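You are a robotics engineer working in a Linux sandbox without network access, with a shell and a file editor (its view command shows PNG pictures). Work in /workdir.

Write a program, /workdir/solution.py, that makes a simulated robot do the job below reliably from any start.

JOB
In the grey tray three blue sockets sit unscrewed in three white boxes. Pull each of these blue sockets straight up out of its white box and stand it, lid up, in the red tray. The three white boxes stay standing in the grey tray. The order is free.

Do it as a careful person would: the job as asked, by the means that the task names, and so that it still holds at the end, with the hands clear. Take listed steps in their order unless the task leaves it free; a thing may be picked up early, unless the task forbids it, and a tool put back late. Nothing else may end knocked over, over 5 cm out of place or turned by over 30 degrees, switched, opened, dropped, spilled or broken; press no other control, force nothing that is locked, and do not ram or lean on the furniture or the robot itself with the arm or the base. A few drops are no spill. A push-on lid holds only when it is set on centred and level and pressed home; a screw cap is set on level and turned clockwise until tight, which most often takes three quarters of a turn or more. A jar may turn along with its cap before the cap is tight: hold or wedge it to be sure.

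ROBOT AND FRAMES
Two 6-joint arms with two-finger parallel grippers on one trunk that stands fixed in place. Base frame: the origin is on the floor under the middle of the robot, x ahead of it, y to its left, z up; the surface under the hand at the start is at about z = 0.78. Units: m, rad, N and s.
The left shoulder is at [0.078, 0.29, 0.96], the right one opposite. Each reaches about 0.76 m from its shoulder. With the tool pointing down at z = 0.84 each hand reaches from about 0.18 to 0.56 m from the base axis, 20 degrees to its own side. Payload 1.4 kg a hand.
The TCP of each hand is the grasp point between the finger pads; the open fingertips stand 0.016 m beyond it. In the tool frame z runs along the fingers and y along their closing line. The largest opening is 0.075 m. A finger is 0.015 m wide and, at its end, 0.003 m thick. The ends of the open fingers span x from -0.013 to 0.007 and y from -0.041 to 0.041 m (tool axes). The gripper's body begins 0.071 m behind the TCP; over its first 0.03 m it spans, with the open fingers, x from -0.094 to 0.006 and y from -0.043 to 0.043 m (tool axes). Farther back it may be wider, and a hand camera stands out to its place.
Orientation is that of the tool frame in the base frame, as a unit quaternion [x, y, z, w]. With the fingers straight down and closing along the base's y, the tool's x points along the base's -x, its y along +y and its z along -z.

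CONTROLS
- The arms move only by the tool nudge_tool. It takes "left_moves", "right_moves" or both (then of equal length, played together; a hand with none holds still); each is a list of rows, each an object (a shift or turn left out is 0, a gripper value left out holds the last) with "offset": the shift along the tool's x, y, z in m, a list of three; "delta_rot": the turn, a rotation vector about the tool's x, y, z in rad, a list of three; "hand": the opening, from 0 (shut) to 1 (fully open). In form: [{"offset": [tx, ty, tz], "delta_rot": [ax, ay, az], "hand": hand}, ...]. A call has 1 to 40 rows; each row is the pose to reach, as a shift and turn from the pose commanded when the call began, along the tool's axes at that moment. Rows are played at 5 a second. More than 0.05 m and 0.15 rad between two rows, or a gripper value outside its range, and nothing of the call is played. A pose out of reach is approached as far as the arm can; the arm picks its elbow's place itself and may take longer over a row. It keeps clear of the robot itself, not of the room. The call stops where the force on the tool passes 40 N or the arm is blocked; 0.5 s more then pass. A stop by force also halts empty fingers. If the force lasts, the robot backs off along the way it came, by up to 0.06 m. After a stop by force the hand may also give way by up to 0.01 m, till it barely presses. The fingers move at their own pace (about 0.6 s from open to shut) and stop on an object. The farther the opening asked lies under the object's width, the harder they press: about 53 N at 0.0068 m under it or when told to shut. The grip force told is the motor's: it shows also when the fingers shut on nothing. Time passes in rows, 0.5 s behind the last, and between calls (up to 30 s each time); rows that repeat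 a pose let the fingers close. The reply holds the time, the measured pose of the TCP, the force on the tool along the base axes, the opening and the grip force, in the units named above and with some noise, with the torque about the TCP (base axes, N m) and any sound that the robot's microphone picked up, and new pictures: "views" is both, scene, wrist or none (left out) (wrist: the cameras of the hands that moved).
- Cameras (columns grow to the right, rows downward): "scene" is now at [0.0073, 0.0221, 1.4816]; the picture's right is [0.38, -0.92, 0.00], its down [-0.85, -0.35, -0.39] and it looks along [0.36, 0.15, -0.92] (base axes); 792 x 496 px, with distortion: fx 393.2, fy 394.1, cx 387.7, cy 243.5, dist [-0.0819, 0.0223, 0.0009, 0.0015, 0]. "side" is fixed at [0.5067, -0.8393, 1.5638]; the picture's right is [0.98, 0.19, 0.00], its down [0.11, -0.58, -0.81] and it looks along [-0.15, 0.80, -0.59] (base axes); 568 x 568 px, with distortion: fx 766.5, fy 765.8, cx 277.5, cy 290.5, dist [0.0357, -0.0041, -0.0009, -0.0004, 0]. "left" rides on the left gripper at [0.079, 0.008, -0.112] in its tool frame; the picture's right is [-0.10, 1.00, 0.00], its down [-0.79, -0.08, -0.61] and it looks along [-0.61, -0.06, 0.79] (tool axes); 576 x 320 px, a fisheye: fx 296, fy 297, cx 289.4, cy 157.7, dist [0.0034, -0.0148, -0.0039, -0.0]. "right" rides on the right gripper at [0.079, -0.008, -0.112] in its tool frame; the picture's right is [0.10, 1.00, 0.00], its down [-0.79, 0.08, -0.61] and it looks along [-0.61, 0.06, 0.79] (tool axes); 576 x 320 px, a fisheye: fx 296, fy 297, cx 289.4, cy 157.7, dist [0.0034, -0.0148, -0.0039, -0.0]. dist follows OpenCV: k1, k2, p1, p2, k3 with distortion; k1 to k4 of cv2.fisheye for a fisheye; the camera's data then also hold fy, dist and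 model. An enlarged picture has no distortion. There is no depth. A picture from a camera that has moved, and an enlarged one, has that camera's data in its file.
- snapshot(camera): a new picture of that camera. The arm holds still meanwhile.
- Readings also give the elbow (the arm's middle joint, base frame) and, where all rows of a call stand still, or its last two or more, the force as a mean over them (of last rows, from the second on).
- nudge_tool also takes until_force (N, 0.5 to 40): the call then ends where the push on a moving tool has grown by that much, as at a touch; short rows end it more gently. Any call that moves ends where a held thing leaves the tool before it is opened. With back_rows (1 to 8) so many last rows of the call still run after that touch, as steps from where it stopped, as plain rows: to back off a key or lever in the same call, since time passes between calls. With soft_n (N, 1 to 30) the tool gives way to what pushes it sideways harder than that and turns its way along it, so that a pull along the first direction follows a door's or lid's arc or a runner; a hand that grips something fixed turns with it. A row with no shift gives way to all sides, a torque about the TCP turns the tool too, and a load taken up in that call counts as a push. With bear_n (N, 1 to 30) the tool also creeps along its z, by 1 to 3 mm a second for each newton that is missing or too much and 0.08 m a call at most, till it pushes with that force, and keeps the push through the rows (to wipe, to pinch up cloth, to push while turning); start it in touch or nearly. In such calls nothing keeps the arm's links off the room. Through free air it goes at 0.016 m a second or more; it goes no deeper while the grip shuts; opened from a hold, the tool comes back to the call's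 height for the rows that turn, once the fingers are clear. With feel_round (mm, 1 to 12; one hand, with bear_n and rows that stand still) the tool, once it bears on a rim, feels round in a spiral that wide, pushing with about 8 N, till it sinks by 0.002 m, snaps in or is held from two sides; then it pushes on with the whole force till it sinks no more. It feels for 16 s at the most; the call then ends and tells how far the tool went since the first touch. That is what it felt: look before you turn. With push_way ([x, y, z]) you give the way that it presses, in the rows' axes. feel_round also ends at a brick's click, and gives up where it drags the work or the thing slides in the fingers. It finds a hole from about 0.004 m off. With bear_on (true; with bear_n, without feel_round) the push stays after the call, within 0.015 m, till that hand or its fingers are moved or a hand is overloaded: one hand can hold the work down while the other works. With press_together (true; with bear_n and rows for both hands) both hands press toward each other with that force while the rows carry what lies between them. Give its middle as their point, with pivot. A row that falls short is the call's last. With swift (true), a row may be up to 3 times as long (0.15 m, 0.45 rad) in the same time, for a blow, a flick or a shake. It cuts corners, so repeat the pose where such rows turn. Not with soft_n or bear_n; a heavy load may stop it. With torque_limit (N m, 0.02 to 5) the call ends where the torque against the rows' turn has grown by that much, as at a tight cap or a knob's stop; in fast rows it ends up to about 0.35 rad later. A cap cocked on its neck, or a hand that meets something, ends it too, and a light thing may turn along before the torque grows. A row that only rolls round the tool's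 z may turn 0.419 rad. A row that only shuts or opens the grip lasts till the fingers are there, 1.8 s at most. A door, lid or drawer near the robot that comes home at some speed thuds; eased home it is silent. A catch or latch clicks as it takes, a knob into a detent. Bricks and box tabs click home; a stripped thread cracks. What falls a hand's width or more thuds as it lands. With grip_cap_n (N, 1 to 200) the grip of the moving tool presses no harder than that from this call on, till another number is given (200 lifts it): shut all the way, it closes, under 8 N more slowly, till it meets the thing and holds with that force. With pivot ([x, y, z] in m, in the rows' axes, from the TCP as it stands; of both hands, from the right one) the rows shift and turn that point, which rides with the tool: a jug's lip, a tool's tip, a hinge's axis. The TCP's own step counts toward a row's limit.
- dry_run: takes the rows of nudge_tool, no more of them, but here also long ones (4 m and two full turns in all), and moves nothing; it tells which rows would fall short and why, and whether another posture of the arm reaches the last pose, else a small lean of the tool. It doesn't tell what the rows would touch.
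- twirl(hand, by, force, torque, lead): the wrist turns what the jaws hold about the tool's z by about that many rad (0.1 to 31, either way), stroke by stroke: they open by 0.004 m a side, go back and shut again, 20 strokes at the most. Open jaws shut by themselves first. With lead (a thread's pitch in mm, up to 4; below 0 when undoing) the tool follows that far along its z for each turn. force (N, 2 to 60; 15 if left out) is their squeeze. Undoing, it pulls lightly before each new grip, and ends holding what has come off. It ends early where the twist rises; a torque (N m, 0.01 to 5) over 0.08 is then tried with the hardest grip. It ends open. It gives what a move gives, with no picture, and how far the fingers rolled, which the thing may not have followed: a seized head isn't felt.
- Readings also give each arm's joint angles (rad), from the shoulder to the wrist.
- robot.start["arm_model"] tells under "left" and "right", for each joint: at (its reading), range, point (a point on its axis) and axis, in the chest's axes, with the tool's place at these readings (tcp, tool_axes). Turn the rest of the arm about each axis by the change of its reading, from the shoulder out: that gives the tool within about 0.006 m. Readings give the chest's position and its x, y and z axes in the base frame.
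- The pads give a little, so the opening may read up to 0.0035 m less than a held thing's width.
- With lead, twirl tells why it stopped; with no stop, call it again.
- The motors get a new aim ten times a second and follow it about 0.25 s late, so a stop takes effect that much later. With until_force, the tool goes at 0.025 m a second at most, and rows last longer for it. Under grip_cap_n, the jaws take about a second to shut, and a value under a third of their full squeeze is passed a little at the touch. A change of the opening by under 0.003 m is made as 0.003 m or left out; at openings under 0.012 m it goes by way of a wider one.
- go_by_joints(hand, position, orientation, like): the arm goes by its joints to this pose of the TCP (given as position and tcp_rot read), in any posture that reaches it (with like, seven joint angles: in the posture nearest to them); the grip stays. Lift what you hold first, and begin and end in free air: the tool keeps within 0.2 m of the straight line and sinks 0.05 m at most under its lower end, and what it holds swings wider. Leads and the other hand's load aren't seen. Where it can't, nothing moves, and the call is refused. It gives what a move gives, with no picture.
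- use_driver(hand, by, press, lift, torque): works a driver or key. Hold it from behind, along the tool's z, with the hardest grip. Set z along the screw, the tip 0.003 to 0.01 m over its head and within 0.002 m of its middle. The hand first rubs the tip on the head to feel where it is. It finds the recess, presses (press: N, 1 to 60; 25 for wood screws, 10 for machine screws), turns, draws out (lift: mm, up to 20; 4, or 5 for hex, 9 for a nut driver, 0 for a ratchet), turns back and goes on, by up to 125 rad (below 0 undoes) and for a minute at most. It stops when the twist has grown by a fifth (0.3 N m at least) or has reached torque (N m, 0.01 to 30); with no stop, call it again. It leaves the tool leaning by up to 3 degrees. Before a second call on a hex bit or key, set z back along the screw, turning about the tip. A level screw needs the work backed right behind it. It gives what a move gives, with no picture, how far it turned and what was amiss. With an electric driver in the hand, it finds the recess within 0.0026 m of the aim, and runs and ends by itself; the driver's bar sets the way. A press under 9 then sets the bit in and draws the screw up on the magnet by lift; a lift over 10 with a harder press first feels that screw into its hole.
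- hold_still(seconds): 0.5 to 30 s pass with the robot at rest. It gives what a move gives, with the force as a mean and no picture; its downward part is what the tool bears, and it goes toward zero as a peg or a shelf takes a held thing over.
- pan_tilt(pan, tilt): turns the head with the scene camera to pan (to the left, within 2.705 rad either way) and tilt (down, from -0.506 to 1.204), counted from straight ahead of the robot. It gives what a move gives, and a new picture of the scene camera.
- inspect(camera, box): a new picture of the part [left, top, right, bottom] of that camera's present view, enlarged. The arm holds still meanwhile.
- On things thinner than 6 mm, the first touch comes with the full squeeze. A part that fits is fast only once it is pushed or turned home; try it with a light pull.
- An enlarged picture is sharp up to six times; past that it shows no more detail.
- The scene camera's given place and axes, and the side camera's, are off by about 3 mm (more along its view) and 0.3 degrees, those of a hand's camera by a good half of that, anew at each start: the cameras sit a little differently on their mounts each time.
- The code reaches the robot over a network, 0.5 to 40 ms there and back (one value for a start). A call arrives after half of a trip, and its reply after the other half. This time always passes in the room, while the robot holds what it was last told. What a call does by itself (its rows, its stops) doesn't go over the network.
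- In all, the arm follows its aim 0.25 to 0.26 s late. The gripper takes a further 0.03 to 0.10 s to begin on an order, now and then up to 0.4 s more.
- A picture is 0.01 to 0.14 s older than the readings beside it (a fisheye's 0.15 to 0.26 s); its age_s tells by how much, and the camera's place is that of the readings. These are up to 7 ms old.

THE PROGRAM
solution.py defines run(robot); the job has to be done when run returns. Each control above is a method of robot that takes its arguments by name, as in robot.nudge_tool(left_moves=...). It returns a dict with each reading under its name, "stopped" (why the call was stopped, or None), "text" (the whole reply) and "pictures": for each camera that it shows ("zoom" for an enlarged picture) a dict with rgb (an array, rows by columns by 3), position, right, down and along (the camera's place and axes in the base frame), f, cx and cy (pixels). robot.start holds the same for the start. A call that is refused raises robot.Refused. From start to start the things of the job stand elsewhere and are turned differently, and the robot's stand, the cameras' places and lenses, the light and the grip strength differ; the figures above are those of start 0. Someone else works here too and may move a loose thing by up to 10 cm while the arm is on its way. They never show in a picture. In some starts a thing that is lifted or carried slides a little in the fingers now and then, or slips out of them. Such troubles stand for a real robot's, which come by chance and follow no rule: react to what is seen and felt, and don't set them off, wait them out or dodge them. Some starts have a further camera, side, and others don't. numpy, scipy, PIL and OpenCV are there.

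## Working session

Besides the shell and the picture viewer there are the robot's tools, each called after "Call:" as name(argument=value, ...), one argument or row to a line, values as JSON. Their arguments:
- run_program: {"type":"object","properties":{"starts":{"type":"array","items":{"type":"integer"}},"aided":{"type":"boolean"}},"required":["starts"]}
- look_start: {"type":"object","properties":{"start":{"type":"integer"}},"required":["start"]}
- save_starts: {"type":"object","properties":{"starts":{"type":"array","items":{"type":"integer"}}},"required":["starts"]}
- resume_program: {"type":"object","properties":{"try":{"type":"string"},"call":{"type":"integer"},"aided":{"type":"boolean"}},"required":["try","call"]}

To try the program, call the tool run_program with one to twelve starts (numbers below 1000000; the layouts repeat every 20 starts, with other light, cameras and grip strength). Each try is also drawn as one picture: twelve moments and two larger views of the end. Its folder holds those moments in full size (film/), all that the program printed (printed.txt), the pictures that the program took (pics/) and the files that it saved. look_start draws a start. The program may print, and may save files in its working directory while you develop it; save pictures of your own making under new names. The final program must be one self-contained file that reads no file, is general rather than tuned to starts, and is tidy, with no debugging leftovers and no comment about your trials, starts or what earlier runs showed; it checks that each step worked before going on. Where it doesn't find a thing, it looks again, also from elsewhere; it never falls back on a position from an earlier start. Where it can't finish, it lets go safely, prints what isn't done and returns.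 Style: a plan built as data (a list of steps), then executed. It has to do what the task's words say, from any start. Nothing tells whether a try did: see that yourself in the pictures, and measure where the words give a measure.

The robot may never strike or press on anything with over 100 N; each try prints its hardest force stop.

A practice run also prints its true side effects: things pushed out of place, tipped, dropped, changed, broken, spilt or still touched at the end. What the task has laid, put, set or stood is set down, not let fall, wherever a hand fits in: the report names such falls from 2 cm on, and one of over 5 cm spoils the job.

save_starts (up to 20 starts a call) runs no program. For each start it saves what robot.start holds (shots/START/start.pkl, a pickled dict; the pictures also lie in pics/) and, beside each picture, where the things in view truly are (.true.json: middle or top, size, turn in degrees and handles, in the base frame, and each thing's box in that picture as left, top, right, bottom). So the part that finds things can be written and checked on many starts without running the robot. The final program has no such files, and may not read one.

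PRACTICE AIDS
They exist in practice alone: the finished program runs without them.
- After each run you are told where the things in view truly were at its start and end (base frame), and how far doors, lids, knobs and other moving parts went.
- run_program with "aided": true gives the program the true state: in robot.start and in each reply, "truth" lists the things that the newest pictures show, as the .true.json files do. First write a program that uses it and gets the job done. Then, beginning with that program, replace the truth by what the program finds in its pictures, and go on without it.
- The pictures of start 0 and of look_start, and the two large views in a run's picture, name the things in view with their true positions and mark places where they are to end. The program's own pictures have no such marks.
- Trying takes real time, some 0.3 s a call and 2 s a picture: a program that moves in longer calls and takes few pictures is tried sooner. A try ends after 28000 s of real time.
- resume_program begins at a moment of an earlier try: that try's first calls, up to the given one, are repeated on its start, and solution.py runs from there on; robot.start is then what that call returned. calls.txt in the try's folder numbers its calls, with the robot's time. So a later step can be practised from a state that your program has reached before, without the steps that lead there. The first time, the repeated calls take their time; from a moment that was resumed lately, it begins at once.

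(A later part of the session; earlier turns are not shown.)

```bash
cd /workdir; cat > tab.py <<'E'
import json,pickle,glob
for s in range(20):
    d=pickle.load(open(f'shots/{s}/start.pkl','rb'))
    T={}
    for f in glob.glob(f'shots/{s}/pics/*.true.json'):
        for t in json.load(open(f))['things']:
            if 'centre' in t: T[(t['name'],tuple(t['centre']))]=t
    print('==',s,list(d['pictures']),d['left_position'],d['right_position'],d['head pan, tilt'],d['chest position'], d['pictures']['scene']['position'])
    for k in sorted(T):
        t=T[k]
        if t['name']=='socket lid': print('   lid',t['centre'],t['pivot']); continue
        print('  ',t['name'],t['centre'],t.get('size'),t.get('yaw'),t.get('tilt'),t.get('foot_top_z'))
E
python3 tab.py
```

```text
== 0 ['scene', 'right', 'left', 'side'] [0.3, 0.148, 0.9668] [0.2651, -0.0664, 0.9665] [0.393, 1.176] [0.0001, 0.0001, 0.96] [0.0073 0.0221 1.4816]
   cross-head screwdriver [0.62, 0.384, 0.792] [0.023, 0.027, 0.24] -96.0 90 [0.78, 0.803]
   grey parts tray [0.53, 0.04, 0.787] [0.24, 0.17, 0.014] -90.0 0 [0.78, 0.794]
   lidded socket [0.489, 0.044, 0.819] [0.05, 0.052, 0.037] -90.0 0 [0.801, 0.838]
   lidded socket [0.566, -0.037, 0.819] [0.05, 0.052, 0.037] -90.0 0 [0.801, 0.838]
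   lidded socket [0.566, 0.117, 0.819] [0.05, 0.052, 0.037] -90.0 0 [0.801, 0.838]
   red reject tray [0.345, 0.067, 0.795] [0.16, 0.11, 0.03] 93.0 0 [0.78, 0.81]
   socket box [0.488, 0.04, 0.804] [0.05, 0.05, 0.042] -90.0 0 [0.783, 0.825]
   socket box [0.565, -0.035, 0.804] [0.05, 0.05, 0.042] -90.0 0 [0.783, 0.825]
   socket box [0.565, 0.115, 0.804] [0.05, 0.05, 0.042] -90.0 0 [0.783, 0.825]
   lid [0.487, 0.044, 0.836] [0.511, 0.044, 0.835]
   lid [0.564, -0.037, 0.836] [0.589, -0.037, 0.835]
   lid [0.564, 0.117, 0.836] [0.589, 0.117, 0.835]
== 1 ['scene', 'right', 'left', 'side'] [0.2969, 0.2553, 0.9653] [0.2691, -0.0359, 0.9672] [0.585, 1.171] [-0.0001, 0.0001, 0.9601] [0.0025 0.0321 1.4818]
   cross-head screwdriver [0.62, 0.434, 0.792] [0.023, 0.027, 0.24] -96.0 90 [0.78, 0.803]
   grey parts tray [0.53, 0.09, 0.787] [0.24, 0.17, 0.014] -90.0 0 [0.78, 0.794]
   lidded socket [0.489, 0.094, 0.819] [0.05, 0.052, 0.037] -90.0 0 [0.801, 0.838]
   lidded socket [0.566, 0.013, 0.819] [0.05, 0.052, 0.037] -90.0 0 [0.801, 0.838]
   lidded socket [0.566, 0.167, 0.819] [0.05, 0.052, 0.037] -90.0 0 [0.801, 0.838]
   red reject tray [0.355, 0.173, 0.795] [0.16, 0.11, 0.03] 100.0 0 [0.78, 0.81]
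   socket box [0.488, 0.09, 0.804] [0.05, 0.05, 0.042] -90.0 0 [0.783, 0.825]
   socket box [0.565, 0.015, 0.804] [0.05, 0.05, 0.042] -90.0 0 [0.783, 0.825]
   socket box [0.565, 0.165, 0.804] [0.05, 0.05, 0.042] -90.0 0 [0.783, 0.825]
   lid [0.487, 0.094, 0.836] [0.512, 0.094, 0.835]
   lid [0.564, 0.013, 0.836] [0.589, 0.013, 0.835]
   lid [0.564, 0.167, 0.836] [0.589, 0.167, 0.835]
== 2 ['scene', 'right', 'left', 'side'] [0.3469, 0.1913, 0.9665] [0.2628, -0.0816, 1.0241] [0.569, 0.956] [0.0, 0.0, 0.96] [0.0149 0.039  1.4958]
   cross-head screwdriver [0.57, 0.434, 0.792] [0.023, 0.027, 0.24] -96.0 90 [0.78, 0.803]
   gasket carton front flap [0.678, 0.373, 0.858] None None None None
   gasket carton right flap [0.715, 0.301, 0.855] None None None None
   grey parts tray [0.48, 0.09, 0.787] [0.24, 0.17, 0.014] -90.0 0 [0.78, 0.794]
   lidded socket [0.439, 0.094, 0.819] [0.05, 0.052, 0.037] -90.0 0 [0.801, 0.838]
   lidded socket [0.516, 0.013, 0.819] [0.05, 0.052, 0.037] -90.0 0 [0.801, 0.838]
   lidded socket [0.516, 0.167, 0.819] [0.05, 0.052, 0.037] -90.0 0 [0.801, 0.838]
   parts scale tare button [0.539, -0.32, 0.799] None None None None
   red reject tray [0.318, 0.041, 0.795] [0.16, 0.11, 0.03] 93.0 0 [0.78, 0.81]
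   socket box [0.438, 0.09, 0.804] [0.05, 0.05, 0.042] -90.0 0 [0.783, 0.825]
   socket box [0.515, 0.015, 0.804] [0.05, 0.05, 0.042] -90.0 0 [0.783, 0.825]
   socket box [0.515, 0.165, 0.804] [0.05, 0.05, 0.042] -90.0 0 [0.783, 0.825]
   lid [0.437, 0.094, 0.836] [0.462, 0.094, 0.835]
   lid [0.514, 0.013, 0.836] [0.539, 0.013, 0.835]
   lid [0.514, 0.167, 0.836] [0.539, 0.167, 0.835]
== 3 ['scene', 'right', 'left', 'side'] [0.2602, 0.0799, 0.9927] [0.2863, -0.171, 0.9957] [-0.302, 1.07] [0.0, 0.0, 0.9602] [ 0.0162 -0.0194  1.4881]
   cross-head screwdriver [0.57, 0.334, 0.792] [0.023, 0.027, 0.24] -96.0 90 [0.78, 0.803]
   grey parts tray [0.48, -0.01, 0.787] [0.24, 0.17, 0.014] -90.0 0 [0.78, 0.794]
   lidded socket [0.439, -0.006, 0.819] [0.05, 0.052, 0.037] -90.0 0 [0.801, 0.838]
   lidded socket [0.516, -0.087, 0.819] [0.05, 0.052, 0.037] -90.0 0 [0.801, 0.838]
   lidded socket [0.516, 0.067, 0.819] [0.05, 0.052, 0.037] -90.0 0 [0.801, 0.838]
   parts scale [0.625, -0.365, 0.789] [0.17, 0.22, 0.018] -90.0 0 [0.78, 0.798]
   parts scale tare button [0.539, -0.42, 0.799] None None None None
   red reject tray [0.303, -0.047, 0.795] [0.16, 0.11, 0.03] -73.0 0 [0.78, 0.81]
   socket box [0.438, -0.01, 0.804] [0.05, 0.05, 0.042] -90.0 0 [0.783, 0.825]
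   socket box [0.515, -0.085, 0.804] [0.05, 0.05, 0.042] -90.0 0 [0.783, 0.825]
   socket box [0.515, 0.065, 0.804] [0.05, 0.05, 0.042] -90.0 0 [0.783, 0.825]
   lid [0.437, -0.006, 0.836] [0.461, -0.006, 0.835]
   lid [0.514, -0.087, 0.836] [0.538, -0.087, 0.835]
   lid [0.514, 0.067, 0.836] [0.539, 0.067, 0.835]
== 4 ['scene', 'right', 'left', 'side'] [0.3691, 0.2384, 0.9665] [0.3131, -0.1122, 0.9668] [0.468, 1.143] [-0.0, -0.0, 0.9601] [0.0076 0.027  1.4835]
   cross-head screwdriver [0.57, 0.384, 0.792] [0.023, 0.027, 0.24] -96.0 90 [0.78, 0.803]
   gasket carton front flap [0.678, 0.323, 0.858] None None None None
   gasket carton right flap [0.715, 0.251, 0.855] None None None None
   grey parts tray [0.48, 0.04, 0.787] [0.24, 0.17, 0.014] -90.0 0 [0.78, 0.794]
   lidded socket [0.439, 0.044, 0.819] [0.05, 0.052, 0.037] -90.0 0 [0.801, 0.838]
   lidded socket [0.516, -0.037, 0.819] [0.05, 0.052, 0.037] -90.0 0 [0.801, 0.838]
   lidded socket [0.516, 0.117, 0.819] [0.05, 0.052, 0.037] -90.0 0 [0.801, 0.838]
   parts scale tare button [0.539, -0.37, 0.799] None None None None
   red reject tray [0.297, 0.11, 0.795] [0.16, 0.11, 0.03] -83.0 0 [0.78, 0.81]
   socket box [0.438, 0.04, 0.804] [0.05, 0.05, 0.042] -90.0 0 [0.783, 0.825]
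   socket box [0.515, -0.035, 0.804] [0.05, 0.05, 0.042] -90.0 0 [0.783, 0.825]
   socket box [0.515, 0.115, 0.804] [0.05, 0.05, 0.042] -90.0 0 [0.783, 0.825]
   lid [0.437, 0.044, 0.836] [0.462, 0.044, 0.835]
   lid [0.514, -0.037, 0.836] [0.538, -0.037, 0.835]
   lid [0.514, 0.117, 0.836] [0.539, 0.117, 0.835]
== 5 ['scene', 'right', 'left', 'side'] [0.2849, 0.1731, 1.0155] [0.3089, -0.1222, 0.9664] [-0.049, 1.127] [-0.0001, 0.0001, 0.96] [ 0.0151 -0.003   1.4844]
   grey parts tray [0.58, 0.09, 0.787] [0.24, 0.17, 0.014] -90.0 0 [0.78, 0.794]
   lidded socket [0.539, 0.094, 0.819] [0.05, 0.052, 0.037] -90.0 0 [0.801, 0.838]
   lidded socket [0.616, 0.013, 0.819] [0.05, 0.052, 0.037] -90.0 0 [0.801, 0.838]
   lidded socket [0.616, 0.167, 0.819] [0.05, 0.052, 0.037] -90.0 0 [0.801, 0.838]
   parts scale tare button [0.639, -0.32, 0.799] None None None None
   red reject tray [0.382, -0.023, 0.795] [0.16, 0.11, 0.03] 86.0 0 [0.78, 0.81]
   socket box [0.538, 0.09, 0.804] [0.05, 0.05, 0.042] -90.0 0 [0.783, 0.825]
   socket box [0.615, 0.015, 0.804] [0.05, 0.05, 0.042] -90.0 0 [0.783, 0.825]
   socket box [0.615, 0.165, 0.804] [0.05, 0.05, 0.042] -90.0 0 [0.783, 0.825]
   lid [0.537, 0.094, 0.836] [0.562, 0.094, 0.835]
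   lid [0.614, 0.013, 0.836] [0.639, 0.013, 0.835]
   lid [0.614, 0.167, 0.836] [0.639, 0.167, 0.835]
== 6 ['scene', 'right', 'left', 'side'] [0.3168, 0.2377, 0.9665] [0.2607, -0.082, 0.9971] [0.483, 1.182] [-0.0002, 0.0001, 0.9601] [0.0046 0.0266 1.4812]
   cross-head screwdriver [0.57, 0.384, 0.792] [0.023, 0.027, 0.24] -96.0 90 [0.78, 0.803]
   gasket carton front flap [0.678, 0.323, 0.858] None None None None
   gasket carton right flap [0.715, 0.251, 0.855] None None None None
   grey parts tray [0.48, 0.04, 0.787] [0.24, 0.17, 0.014] -90.0 0 [0.78, 0.794]
   lidded socket [0.439, 0.044, 0.819] [0.05, 0.052, 0.037] -90.0 0 [0.801, 0.838]
   lidded socket [0.516, -0.037, 0.819] [0.05, 0.052, 0.037] -90.0 0 [0.801, 0.838]
   lidded socket [0.516, 0.117, 0.819] [0.05, 0.052, 0.037] -90.0 0 [0.801, 0.838]
   red reject tray [0.314, 0.116, 0.795] [0.16, 0.11, 0.03] 86.0 0 [0.78, 0.81]
   socket box [0.438, 0.04, 0.804] [0.05, 0.05, 0.042] -90.0 0 [0.783, 0.825]
   socket box [0.515, -0.035, 0.804] [0.05, 0.05, 0.042] -90.0 0 [0.783, 0.825]
   socket box [0.515, 0.115, 0.804] [0.05, 0.05, 0.042] -90.0 0 [0.783, 0.825]
   lid [0.437, 0.044, 0.836] [0.462, 0.044, 0.835]
   lid [0.514, -0.037, 0.836] [0.538, -0.037, 0.835]
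   lid [0.514, 0.117, 0.836] [0.539, 0.117, 0.835]
   lid [0.601, 0.512, 0.805] [0.576, 0.513, 0.805]
== 7 ['scene', 'right', 'left', 'side'] [0.3446, 0.1937, 0.9663] [0.314, -0.1107, 0.9668] [0.346, 1.094] [-0.0001, 0.0, 0.9599] [0.0137 0.0215 1.4865]
   cross-head screwdriver [0.62, 0.384, 0.792] [0.023, 0.027, 0.24] -96.0 90 [0.78, 0.803]
   gasket carton front flap [0.728, 0.323, 0.858] None None None None
   gasket carton right flap [0.765, 0.251, 0.855] None None None None
   grey parts tray [0.53, 0.04, 0.787] [0.24, 0.17, 0.014] -90.0 0 [0.78, 0.794]
   lidded socket [0.489, 0.044, 0.819] [0.05, 0.052, 0.037] -90.0 0 [0.801, 0.838]
   lidded socket [0.566, -0.037, 0.819] [0.05, 0.052, 0.037] -90.0 0 [0.801, 0.838]
   lidded socket [0.566, 0.117, 0.819] [0.05, 0.052, 0.037] -90.0 0 [0.801, 0.838]
   parts scale tare button [0.589, -0.37, 0.799] None None None None
   red reject tray [0.328, 0.024, 0.795] [0.16, 0.11, 0.03] -88.0 0 [0.78, 0.81]
   socket box [0.488, 0.04, 0.804] [0.05, 0.05, 0.042] -90.0 0 [0.783, 0.825]
   socket box [0.565, -0.035, 0.804] [0.05, 0.05, 0.042] -90.0 0 [0.783, 0.825]
   socket box [0.565, 0.115, 0.804] [0.05, 0.05, 0.042] -90.0 0 [0.783, 0.825]
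   lid [0.487, 0.044, 0.836] [0.512, 0.044, 0.835]
   lid [0.564, -0.037, 0.836] [0.588, -0.037, 0.835]
   lid [0.564, 0.117, 0.836] [0.589, 0.117, 0.835]
== 8 ['scene', 'right', 'left', 'side'] [0.3453, 0.1926, 0.967] [0.3152, -0.1089, 0.9675] [-0.262, 0.981] [-0.0001, 0.0001, 0.96] [ 0.0224 -0.0183  1.4941]
   cross-head screwdriver [0.67, 0.334, 0.792] [0.023, 0.027, 0.24] -96.0 90 [0.78, 0.803]
   grey parts tray [0.58, -0.01, 0.787] [0.24, 0.17, 0.014] -90.0 0 [0.78, 0.794]
   lidded socket [0.539, -0.006, 0.819] [0.05, 0.052, 0.037] -90.0 0 [0.801, 0.838]
   lidded socket [0.616, -0.087, 0.819] [0.05, 0.052, 0.037] -90.0 0 [0.801, 0.838]
   lidded socket [0.616, 0.067, 0.819] [0.05, 0.052, 0.037] -90.0 0 [0.801, 0.838]
   red reject tray [0.391, 0.085, 0.795] [0.16, 0.11, 0.03] 0.0 0 [0.78, 0.81]
   socket box [0.538, -0.01, 0.804] [0.05, 0.05, 0.042] -90.0 0 [0.783, 0.825]
   socket box [0.615, -0.085, 0.804] [0.05, 0.05, 0.042] -90.0 0 [0.783, 0.825]
   socket box [0.615, 0.065, 0.804] [0.05, 0.05, 0.042] -90.0 0 [0.783, 0.825]
   lid [0.537, -0.006, 0.836] [0.561, -0.006, 0.835]
   lid [0.614, -0.087, 0.836] [0.639, -0.087, 0.835]
   lid [0.614, 0.067, 0.836] [0.639, 0.067, 0.835]
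== 9 ['scene', 'right', 'left', 'side'] [0.3472, 0.1898, 0.9668] [0.3144, -0.1115, 0.9914] [0.129, 1.058] [-0.0001, -0.0, 0.96] [0.0193 0.0085 1.4889]
   cross-head screwdriver [0.62, 0.334, 0.792] [0.023, 0.027, 0.24] -96.0 90 [0.78, 0.803]
   gasket carton front flap [0.728, 0.273, 0.858] None None None None
   gasket carton right flap [0.765, 0.201, 0.855] None None None None
   grey parts tray [0.53, -0.01, 0.787] [0.24, 0.17, 0.014] -90.0 0 [0.78, 0.794]
   lidded socket [0.489, -0.006, 0.819] [0.05, 0.052, 0.037] -90.0 0 [0.801, 0.838]
   lidded socket [0.566, -0.087, 0.819] [0.05, 0.052, 0.037] -90.0 0 [0.801, 0.838]
   lidded socket [0.566, 0.067, 0.819] [0.05, 0.052, 0.037] -90.0 0 [0.801, 0.838]
   red reject tray [0.355, 0.03, 0.795] [0.16, 0.11, 0.03] -77.0 0 [0.78, 0.81]
   socket box [0.488, -0.01, 0.804] [0.05, 0.05, 0.042] -90.0 0 [0.783, 0.825]
   socket box [0.565, -0.085, 0.804] [0.05, 0.05, 0.042] -90.0 0 [0.783, 0.825]
   socket box [0.565, 0.065, 0.804] [0.05, 0.05, 0.042] -90.0 0 [0.783, 0.825]
   lid [0.487, -0.006, 0.836] [0.511, -0.006, 0.835]
   lid [0.564, -0.087, 0.836] [0.588, -0.087, 0.835]
   lid [0.564, 0.067, 0.836] [0.589, 0.067, 0.835]
   lid [0.651, 0.462, 0.805] [0.626, 0.463, 0.805]
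== 10 ['scene', 'right', 'left', 'side'] [0.3092, 0.1239, 0.967] [0.3098, -0.1156, 0.9662] [-0.349, 1.201] [-0.0001, -0.0001, 0.9599] [ 0.0066 -0.0191  1.4802]
   cross-head screwdriver [0.57, 0.384, 0.792] [0.023, 0.027, 0.24] -96.0 90 [0.78, 0.803]
   gasket carton front flap [0.678, 0.323, 0.858] None None None None
   grey parts tray [0.48, 0.04, 0.787] [0.24, 0.17, 0.014] -90.0 0 [0.78, 0.794]
   lidded socket [0.439, 0.044, 0.819] [0.05, 0.052, 0.037] -90.0 0 [0.801, 0.838]
   lidded socket [0.516, -0.037, 0.819] [0.05, 0.052, 0.037] -90.0 0 [0.801, 0.838]
   lidded socket [0.516, 0.117, 0.819] [0.05, 0.052, 0.037] -90.0 0 [0.801, 0.838]
   parts scale [0.625, -0.315, 0.789] [0.17, 0.22, 0.018] -90.0 0 [0.78, 0.798]
   parts scale tare button [0.539, -0.37, 0.799] None None None None
   red reject tray [0.308, 0.015, 0.795] [0.16, 0.11, 0.03] 102.0 0 [0.78, 0.81]
   socket box [0.438, 0.04, 0.804] [0.05, 0.05, 0.042] -90.0 0 [0.783, 0.825]
   socket box [0.515, -0.035, 0.804] [0.05, 0.05, 0.042] -90.0 0 [0.783, 0.825]
   socket box [0.515, 0.115, 0.804] [0.05, 0.05, 0.042] -90.0 0 [0.783, 0.825]
   lid [0.437, 0.044, 0.836] [0.462, 0.044, 0.835]
   lid [0.514, -0.037, 0.836] [0.538, -0.037, 0.835]
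   lid [0.514, 0.117, 0.836] [0.539, 0.117, 0.835]
== 11 ['scene', 'right', 'left', 'side'] [0.3362, 0.2082, 0.9667] [0.2581, -0.0855, 1.0037] [0.098, 0.981] [-0.0001, -0.0001, 0.9601] [0.0245 0.007  1.4941]
   cross-head screwdriver [0.57, 0.384, 0.792] [0.023, 0.027, 0.24] -96.0 90 [0.78, 0.803]
   gasket carton front flap [0.678, 0.323, 0.858] None None None None
   gasket carton right flap [0.715, 0.251, 0.855] None None None None
   grey parts tray [0.48, 0.04, 0.787] [0.24, 0.17, 0.014] -90.0 0 [0.78, 0.794]
   lidded socket [0.439, 0.044, 0.819] [0.05, 0.052, 0.037] -90.0 0 [0.801, 0.838]
   lidded socket [0.516, -0.037, 0.819] [0.05, 0.052, 0.037] -90.0 0 [0.801, 0.838]
   lidded socket [0.516, 0.117, 0.819] [0.05, 0.052, 0.037] -90.0 0 [0.801, 0.838]
   red reject tray [0.298, -0.017, 0.795] [0.16, 0.11, 0.03] 72.0 0 [0.78, 0.81]
   socket box [0.438, 0.04, 0.804] [0.05, 0.05, 0.042] -90.0 0 [0.783, 0.825]
   socket box [0.515, -0.035, 0.804] [0.05, 0.05, 0.042] -90.0 0 [0.783, 0.825]
   socket box [0.515, 0.115, 0.804] [0.05, 0.05, 0.042] -90.0 0 [0.783, 0.825]
   lid [0.437, 0.044, 0.836] [0.462, 0.044, 0.835]
   lid [0.514, -0.037, 0.836] [0.538, -0.037, 0.835]
   lid [0.514, 0.117, 0.836] [0.539, 0.117, 0.835]
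   lid [0.601, 0.512, 0.805] [0.576, 0.513, 0.805]
== 12 ['scene', 'right', 'left', 'side'] [0.336, 0.208, 0.9663] [0.2672, -0.069, 1.0032] [0.51, 0.923] [0.0001, 0.0, 0.9599] [0.0188 0.0362 1.4982]
   cross-head screwdriver [0.62, 0.384, 0.792] [0.023, 0.027, 0.24] -96.0 90 [0.78, 0.803]
   gasket carton front flap [0.728, 0.323, 0.858] None None None None
   gasket carton right flap [0.765, 0.251, 0.855] None None None None
   grey parts tray [0.53, 0.04, 0.787] [0.24, 0.17, 0.014] -90.0 0 [0.78, 0.794]
   lidded socket [0.489, 0.044, 0.819] [0.05, 0.052, 0.037] -90.0 0 [0.801, 0.838]
   lidded socket [0.566, -0.037, 0.819] [0.05, 0.052, 0.037] -90.0 0 [0.801, 0.838]
   lidded socket [0.566, 0.117, 0.819] [0.05, 0.052, 0.037] -90.0 0 [0.801, 0.838]
   red reject tray [0.336, 0.029, 0.795] [0.16, 0.11, 0.03] -98.0 0 [0.78, 0.81]
   socket box [0.488, 0.04, 0.804] [0.05, 0.05, 0.042] -90.0 0 [0.783, 0.825]
   socket box [0.565, -0.035, 0.804] [0.05, 0.05, 0.042] -90.0 0 [0.783, 0.825]
   socket box [0.565, 0.115, 0.804] [0.05, 0.05, 0.042] -90.0 0 [0.783, 0.825]
   lid [0.487, 0.044, 0.836] [0.512, 0.044, 0.835]
   lid [0.564, -0.037, 0.836] [0.588, -0.037, 0.835]
   lid [0.564, 0.117, 0.836] [0.589, 0.117, 0.835]
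== 13 ['scene', 'right', 'left', 'side'] [0.3286, 0.2166, 1.0011] [0.266, -0.0634, 0.9667] [-0.002, 1.134] [-0.0001, 0.0002, 0.9601] [ 1.470e-02 -1.000e-04  1.484e+00]
   cross-head screwdriver [0.57, 0.384, 0.792] [0.023, 0.027, 0.24] -96.0 90 [0.78, 0.803]
   gasket carton front flap [0.678, 0.323, 0.858] None None None None
   gasket carton right flap [0.715, 0.251, 0.855] None None None None
   grey parts tray [0.48, 0.04, 0.787] [0.24, 0.17, 0.014] -90.0 0 [0.78, 0.794]
   lidded socket [0.439, 0.044, 0.819] [0.05, 0.052, 0.037] -90.0 0 [0.801, 0.838]
   lidded socket [0.516, -0.037, 0.819] [0.05, 0.052, 0.037] -90.0 0 [0.801, 0.838]
   lidded socket [0.516, 0.117, 0.819] [0.05, 0.052, 0.037] -90.0 0 [0.801, 0.838]
   parts scale tare button [0.539, -0.37, 0.799] None None None None
   red reject tray [0.297, 0.079, 0.795] [0.16, 0.11, 0.03] -105.0 0 [0.78, 0.81]
   socket box [0.438, 0.04, 0.804] [0.05, 0.05, 0.042] -90.0 0 [0.783, 0.825]
   socket box [0.515, -0.035, 0.804] [0.05, 0.05, 0.042] -90.0 0 [0.783, 0.825]
   socket box [0.515, 0.115, 0.804] [0.05, 0.05, 0.042] -90.0 0 [0.783, 0.825]
   lid [0.437, 0.044, 0.836] [0.461, 0.044, 0.835]
   lid [0.514, -0.037, 0.836] [0.539, -0.037, 0.835]
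   lid [0.514, 0.117, 0.836] [0.539, 0.117, 0.835]
== 14 ['scene', 'right', 'left', 'side'] [0.3094, 0.1219, 1.0056] [0.3015, -0.1405, 1.0026] [-0.169, 0.885] [0.0, 0.0001, 0.96] [ 0.0292 -0.0129  1.5012]
   grey parts tray [0.58, 0.04, 0.787] [0.24, 0.17, 0.014] -90.0 0 [0.78, 0.794]
   lidded socket [0.539, 0.044, 0.819] [0.05, 0.052, 0.037] -90.0 0 [0.801, 0.838]
   lidded socket [0.616, -0.037, 0.819] [0.05, 0.052, 0.037] -90.0 0 [0.801, 0.838]
   lidded socket [0.616, 0.117, 0.819] [0.05, 0.052, 0.037] -90.0 0 [0.801, 0.838]
   red reject tray [0.398, -0.09, 0.795] [0.16, 0.11, 0.03] -106.0 0 [0.78, 0.81]
   socket box [0.538, 0.04, 0.804] [0.05, 0.05, 0.042] -90.0 0 [0.783, 0.825]
   socket box [0.615, -0.035, 0.804] [0.05, 0.05, 0.042] -90.0 0 [0.783, 0.825]
   socket box [0.615, 0.115, 0.804] [0.05, 0.05, 0.042] -90.0 0 [0.783, 0.825]
   lid [0.537, 0.044, 0.836] [0.562, 0.044, 0.835]
   lid [0.614, -0.037, 0.836] [0.638, -0.037, 0.835]
   lid [0.614, 0.117, 0.836] [0.639, 0.117, 0.835]
== 15 ['scene', 'right', 'left', 'side'] [0.2941, 0.1577, 1.0193] [0.3193, -0.0993, 0.9668] [-0.257, 1.183] [0.0001, 0.0, 0.9601] [ 0.0092 -0.0145  1.4811]
   grey parts tray [0.58, 0.09, 0.787] [0.24, 0.17, 0.014] -90.0 0 [0.78, 0.794]
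   lidded socket [0.539, 0.094, 0.819] [0.05, 0.052, 0.037] -90.0 0 [0.801, 0.838]
   lidded socket [0.616, 0.013, 0.819] [0.05, 0.052, 0.037] -90.0 0 [0.801, 0.838]
   lidded socket [0.616, 0.167, 0.819] [0.05, 0.052, 0.037] -90.0 0 [0.801, 0.838]
   parts scale tare button [0.639, -0.32, 0.799] None None None None
   red reject tray [0.393, 0.102, 0.795] [0.16, 0.11, 0.03] -82.0 0 [0.78, 0.81]
   socket box [0.538, 0.09, 0.804] [0.05, 0.05, 0.042] -90.0 0 [0.783, 0.825]
   socket box [0.615, 0.015, 0.804] [0.05, 0.05, 0.042] -90.0 0 [0.783, 0.825]
   socket box [0.615, 0.165, 0.804] [0.05, 0.05, 0.042] -90.0 0 [0.783, 0.825]
   lid [0.537, 0.094, 0.836] [0.562, 0.094, 0.835]
   lid [0.614, 0.013, 0.836] [0.639, 0.013, 0.835]
   lid [0.614, 0.167, 0.836] [0.639, 0.167, 0.835]
== 16 ['scene', 'right', 'left', 'side'] [0.3298, 0.2171, 1.0013] [0.2697, -0.0443, 0.9667] [0.265, 0.895] [0.0, -0.0, 0.9599] [0.0272 0.0198 1.5004]
   cross-head screwdriver [0.62, 0.434, 0.792] [0.023, 0.027, 0.24] -96.0 90 [0.78, 0.803]
   grey parts tray [0.53, 0.09, 0.787] [0.24, 0.17, 0.014] -90.0 0 [0.78, 0.794]
   lidded socket [0.489, 0.094, 0.819] [0.05, 0.052, 0.037] -90.0 0 [0.801, 0.838]
   lidded socket [0.566, 0.013, 0.819] [0.05, 0.052, 0.037] -90.0 0 [0.801, 0.838]
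   lidded socket [0.566, 0.167, 0.819] [0.05, 0.052, 0.037] -90.0 0 [0.801, 0.838]
   parts scale tare button [0.589, -0.32, 0.799] None None None None
   red reject tray [0.365, 0.114, 0.795] [0.16, 0.11, 0.03] 83.0 0 [0.78, 0.81]
   socket box [0.488, 0.09, 0.804] [0.05, 0.05, 0.042] -90.0 0 [0.783, 0.825]
   socket box [0.565, 0.015, 0.804] [0.05, 0.05, 0.042] -90.0 0 [0.783, 0.825]
   socket box [0.565, 0.165, 0.804] [0.05, 0.05, 0.042] -90.0 0 [0.783, 0.825]
   lid [0.487, 0.094, 0.836] [0.512, 0.094, 0.835]
   lid [0.564, 0.013, 0.836] [0.589, 0.013, 0.835]
   lid [0.564, 0.167, 0.836] [0.589, 0.167, 0.835]
== 17 ['scene', 'right', 'left', 'side'] [0.3041, 0.1357, 0.9669] [0.253, -0.0993, 1.0135] [-0.021, 1.018] [-0.0001, 0.0001, 0.96] [ 2.2600e-02 -1.4000e-03  1.4915e+00]
   cross-head screwdriver [0.57, 0.334, 0.792] [0.023, 0.027, 0.24] -96.0 90 [0.78, 0.803]
   gasket carton front flap [0.678, 0.273, 0.858] None None None None
   gasket carton right flap [0.715, 0.201, 0.855] None None None None
   grey parts tray [0.48, -0.01, 0.787] [0.24, 0.17, 0.014] -90.0 0 [0.78, 0.794]
   lidded socket [0.439, -0.006, 0.819] [0.05, 0.052, 0.037] -90.0 0 [0.801, 0.838]
   lidded socket [0.516, -0.087, 0.819] [0.05, 0.052, 0.037] -90.0 0 [0.801, 0.838]
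   lidded socket [0.516, 0.067, 0.819] [0.05, 0.052, 0.037] -90.0 0 [0.801, 0.838]
   red reject tray [0.289, 0.085, 0.795] [0.16, 0.11, 0.03] -79.0 0 [0.78, 0.81]
   socket box [0.438, -0.01, 0.804] [0.05, 0.05, 0.042] -90.0 0 [0.783, 0.825]
   socket box [0.515, -0.085, 0.804] [0.05, 0.05, 0.042] -90.0 0 [0.783, 0.825]
   socket box [0.515, 0.065, 0.804] [0.05, 0.05, 0.042] -90.0 0 [0.783, 0.825]
   lid [0.437, -0.006, 0.836] [0.461, -0.006, 0.835]
   lid [0.514, -0.087, 0.836] [0.538, -0.087, 0.835]
   lid [0.514, 0.067, 0.836] [0.539, 0.067, 0.835]
== 18 ['scene', 'right', 'left', 'side'] [0.3209, 0.0914, 0.9676] [0.311, -0.123, 0.9665] [-0.457, 0.881] [-0.0, -0.0001, 0.9601] [ 0.0227 -0.0338  1.5015]
   cross-head screwdriver [0.67, 0.334, 0.792] [0.023, 0.027, 0.24] -96.0 90 [0.78, 0.803]
   grey parts tray [0.58, -0.01, 0.787] [0.24, 0.17, 0.014] -90.0 0 [0.78, 0.794]
   lidded socket [0.539, -0.006, 0.819] [0.05, 0.052, 0.037] -90.0 0 [0.801, 0.838]
   lidded socket [0.616, -0.087, 0.819] [0.05, 0.052, 0.037] -90.0 0 [0.801, 0.838]
   lidded socket [0.616, 0.067, 0.819] [0.05, 0.052, 0.037] -90.0 0 [0.801, 0.838]
   red reject tray [0.383, -0.06, 0.795] [0.16, 0.11, 0.03] 96.0 0 [0.78, 0.81]
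   socket box [0.538, -0.01, 0.804] [0.05, 0.05, 0.042] -90.0 0 [0.783, 0.825]
   socket box [0.615, -0.085, 0.804] [0.05, 0.05, 0.042] -90.0 0 [0.783, 0.825]
   socket box [0.615, 0.065, 0.804] [0.05, 0.05, 0.042] -90.0 0 [0.783, 0.825]
   lid [0.537, -0.006, 0.836] [0.561, -0.006, 0.835]
   lid [0.614, -0.087, 0.836] [0.638, -0.087, 0.835]
   lid [0.614, 0.067, 0.836] [0.639, 0.067, 0.835]
== 19 ['scene', 'right', 'left', 'side'] [0.2614, 0.0782, 1.014] [0.3089, -0.1239, 1.002] [0.031, 0.836] [-0.0001, 0.0002, 0.9599] [0.0328 0.0025 1.505 ]
   grey parts tray [0.58, -0.01, 0.787] [0.24, 0.17, 0.014] -90.0 0 [0.78, 0.794]
   lidded socket [0.539, -0.006, 0.819] [0.05, 0.052, 0.037] -90.0 0 [0.801, 0.838]
   lidded socket [0.616, -0.087, 0.819] [0.05, 0.052, 0.037] -90.0 0 [0.801, 0.838]
   lidded socket [0.616, 0.067, 0.819] [0.05, 0.052, 0.037] -90.0 0 [0.801, 0.838]
   red reject tray [0.403, -0.081, 0.795] [0.16, 0.11, 0.03] 110.0 0 [0.78, 0.81]
   socket box [0.538, -0.01, 0.804] [0.05, 0.05, 0.042] -90.0 0 [0.783, 0.825]
   socket box [0.615, -0.085, 0.804] [0.05, 0.05, 0.042] -90.0 0 [0.783, 0.825]
   socket box [0.615, 0.065, 0.804] [0.05, 0.05, 0.042] -90.0 0 [0.783, 0.825]
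   lid [0.537, -0.006, 0.836] [0.561, -0.006, 0.835]
   lid [0.614, -0.087, 0.836] [0.638, -0.087, 0.835]
   lid [0.614, 0.067, 0.836] [0.639, 0.067, 0.835]
```

```bash
cd /workdir; cat > mont.py <<'E'
import pickle,numpy as np,cv2
for name,rng in (('a',range(0,6)),('b',range(6,12)),('c',range(12,20))):
    ims=[]
    for s in rng:
        d=pickle.load(open(f'shots/{s}/start.pkl','rb'))
        im=d['pictures']['scene']['rgb'][:,:,::-1].copy()
        im=cv2.resize(im,(792,496))
        cv2.putText(im,str(s),(10,30),0,1,(0,255,255),2)
        ims.append(im)
    rows=[np.hstack(ims[i:i+2]) for i in range(0,len(ims),2)]
    cv2.imwrite(f'pics/scene_{name}.png',np.vstack(rows))
E
python3 mont.py
```

```text
(no output)
```

View /workdir/pics/scene_a.png

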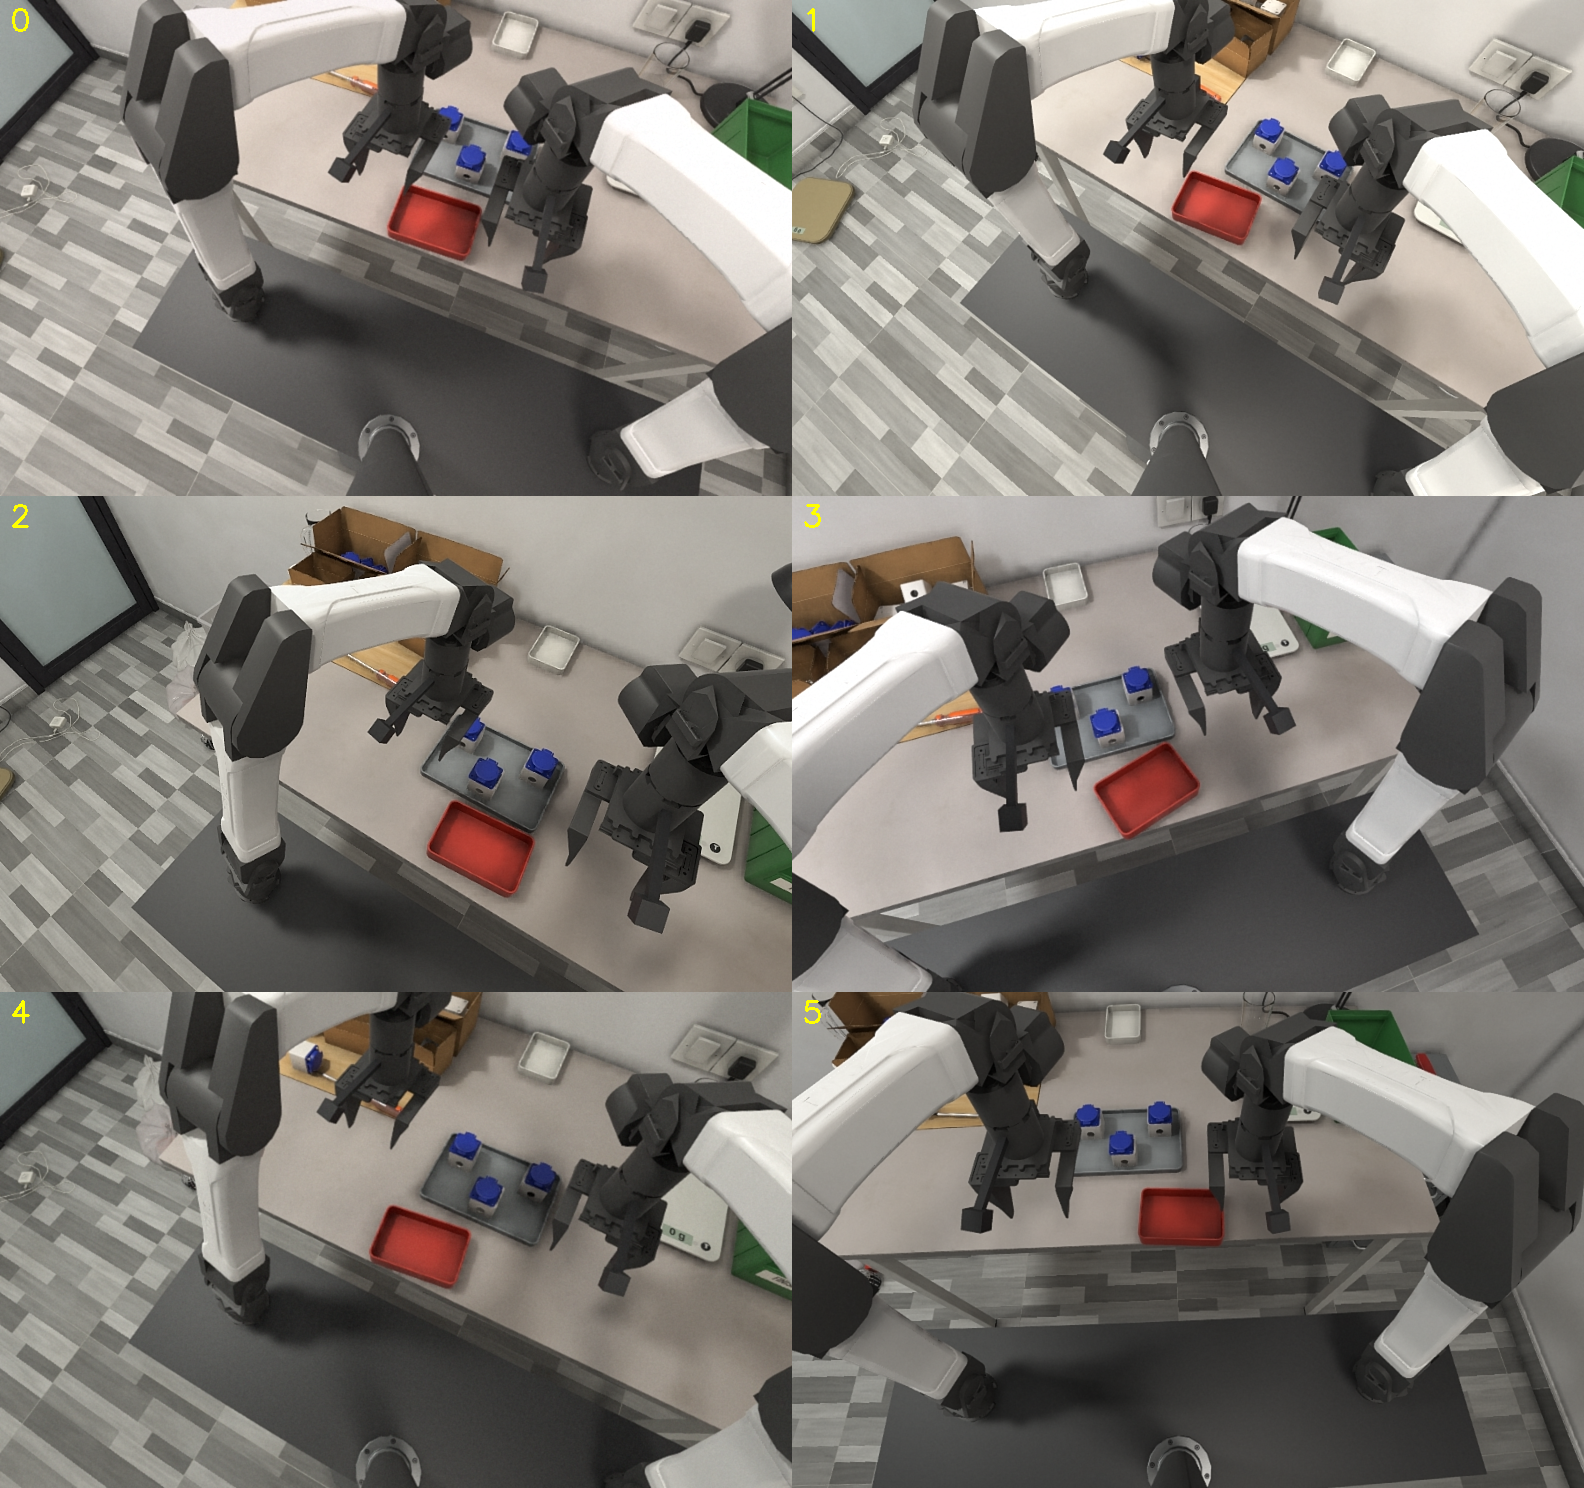

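View /workdir/pics/scene_c.png

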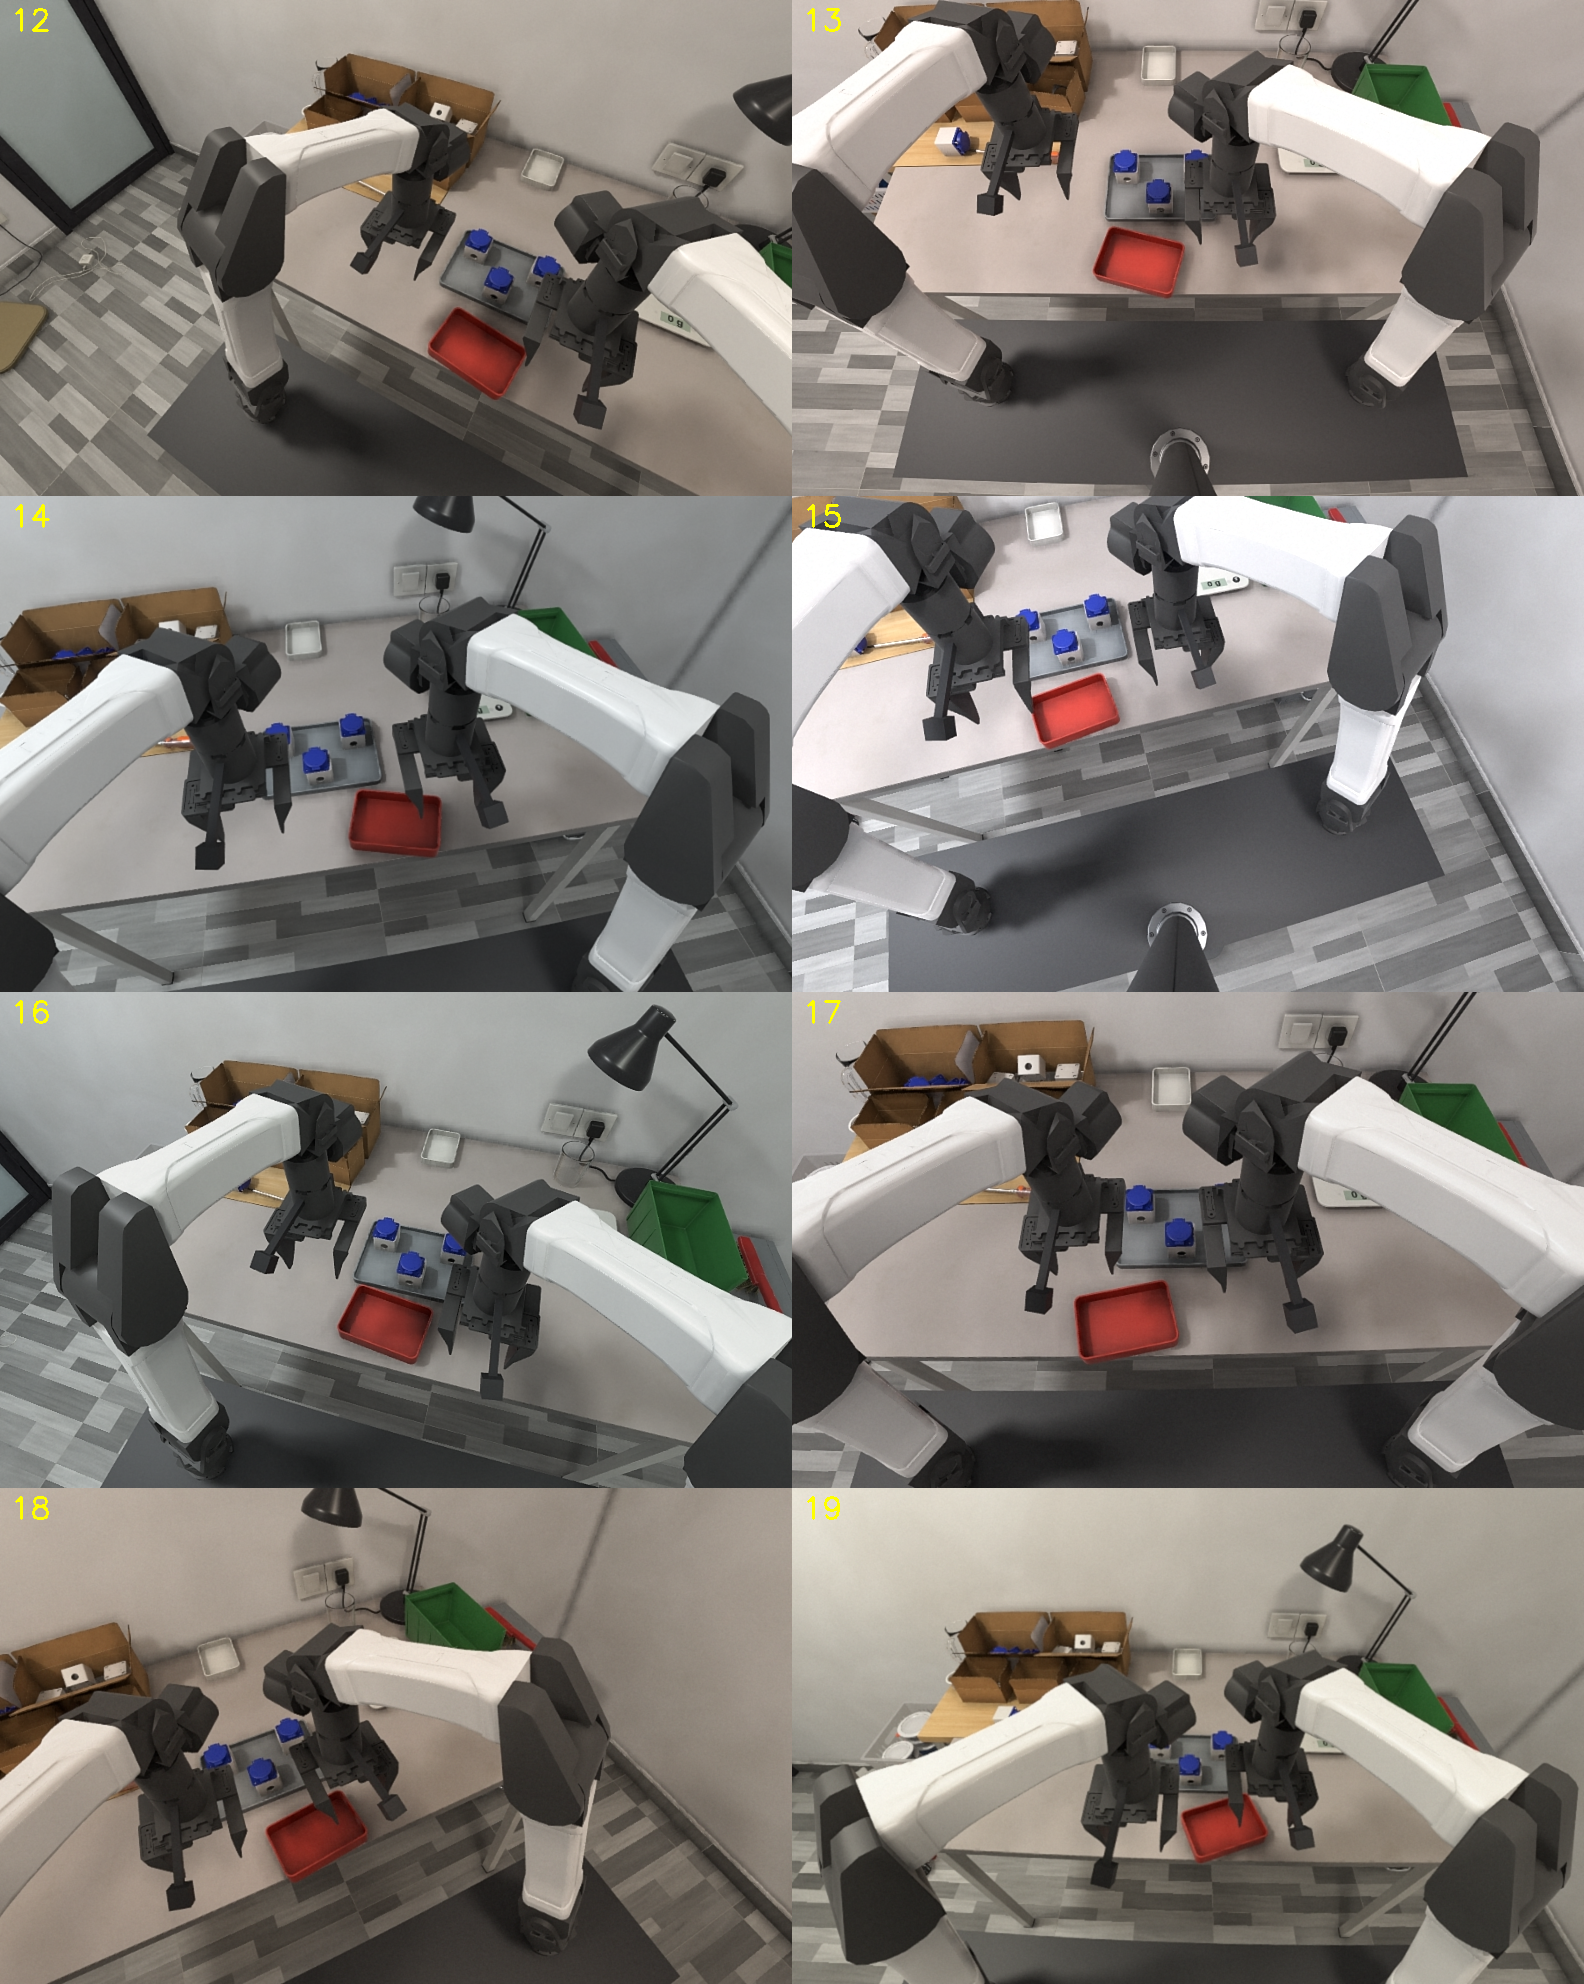

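```bash
cd /workdir; cat > solution.py <<'E'
import numpy as np
from scipy.spatial.transform import Rotation as Rot
def run(robot):
    print([a for a in dir(robot) if not a.startswith('_')])
    r=robot.inspect(camera='side',box=[340,310,470,440]); print(r['text']); print({k:v for k,v in r['pictures']['zoom'].items() if k!='rgb'}, r['pictures']['zoom']['rgb'].shape)
    r=robot.inspect(camera='side',box=[390,365,470,445])
    r=robot.inspect(camera='side',box=[440,170,520,250])
    r=robot.inspect(camera='side',box=[235,295,335,395])
    r=robot.inspect(camera='scene',box=[430,125,530,200])
    r=robot.inspect(camera='scene',box=[380,180,490,265])
    r=robot.inspect(camera='left',box=[200,160,330,270]); print({k:v for k,v in r['pictures']['zoom'].items() if k!='rgb'}, r['pictures']['zoom']['rgb'].shape)
    # move the left hand over the near socket
    rows=[dict(offset=[-0.189*k/10,-0.104*k/10,0.07*k/10]) for k in range(1,11)]
    rr=[dict(offset=[0,-0.2*k/10,0]) for k in range(1,11)]
    r=robot.nudge_tool(left_moves=rows,right_moves=rr,views='both'); print(r['text']); print(r.keys()); print(r.get('truth'))
    r=robot.inspect(camera='left',box=[200,40,380,200])
    r=robot.nudge_tool(left_moves=[dict(offset=[0,0,0.03])],views='both'); print(r['text'])
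    r=robot.inspect(camera='left',box=[200,40,380,200])
    r=robot.inspect(camera='side',box=[320,270,440,390])
    r=robot.nudge_tool(left_moves=[dict(hand=0.0)],views='wrist'); print(r['text'])
    r=robot.inspect(camera='side',box=[320,270,440,390])
E
```

```text
(no output)
```

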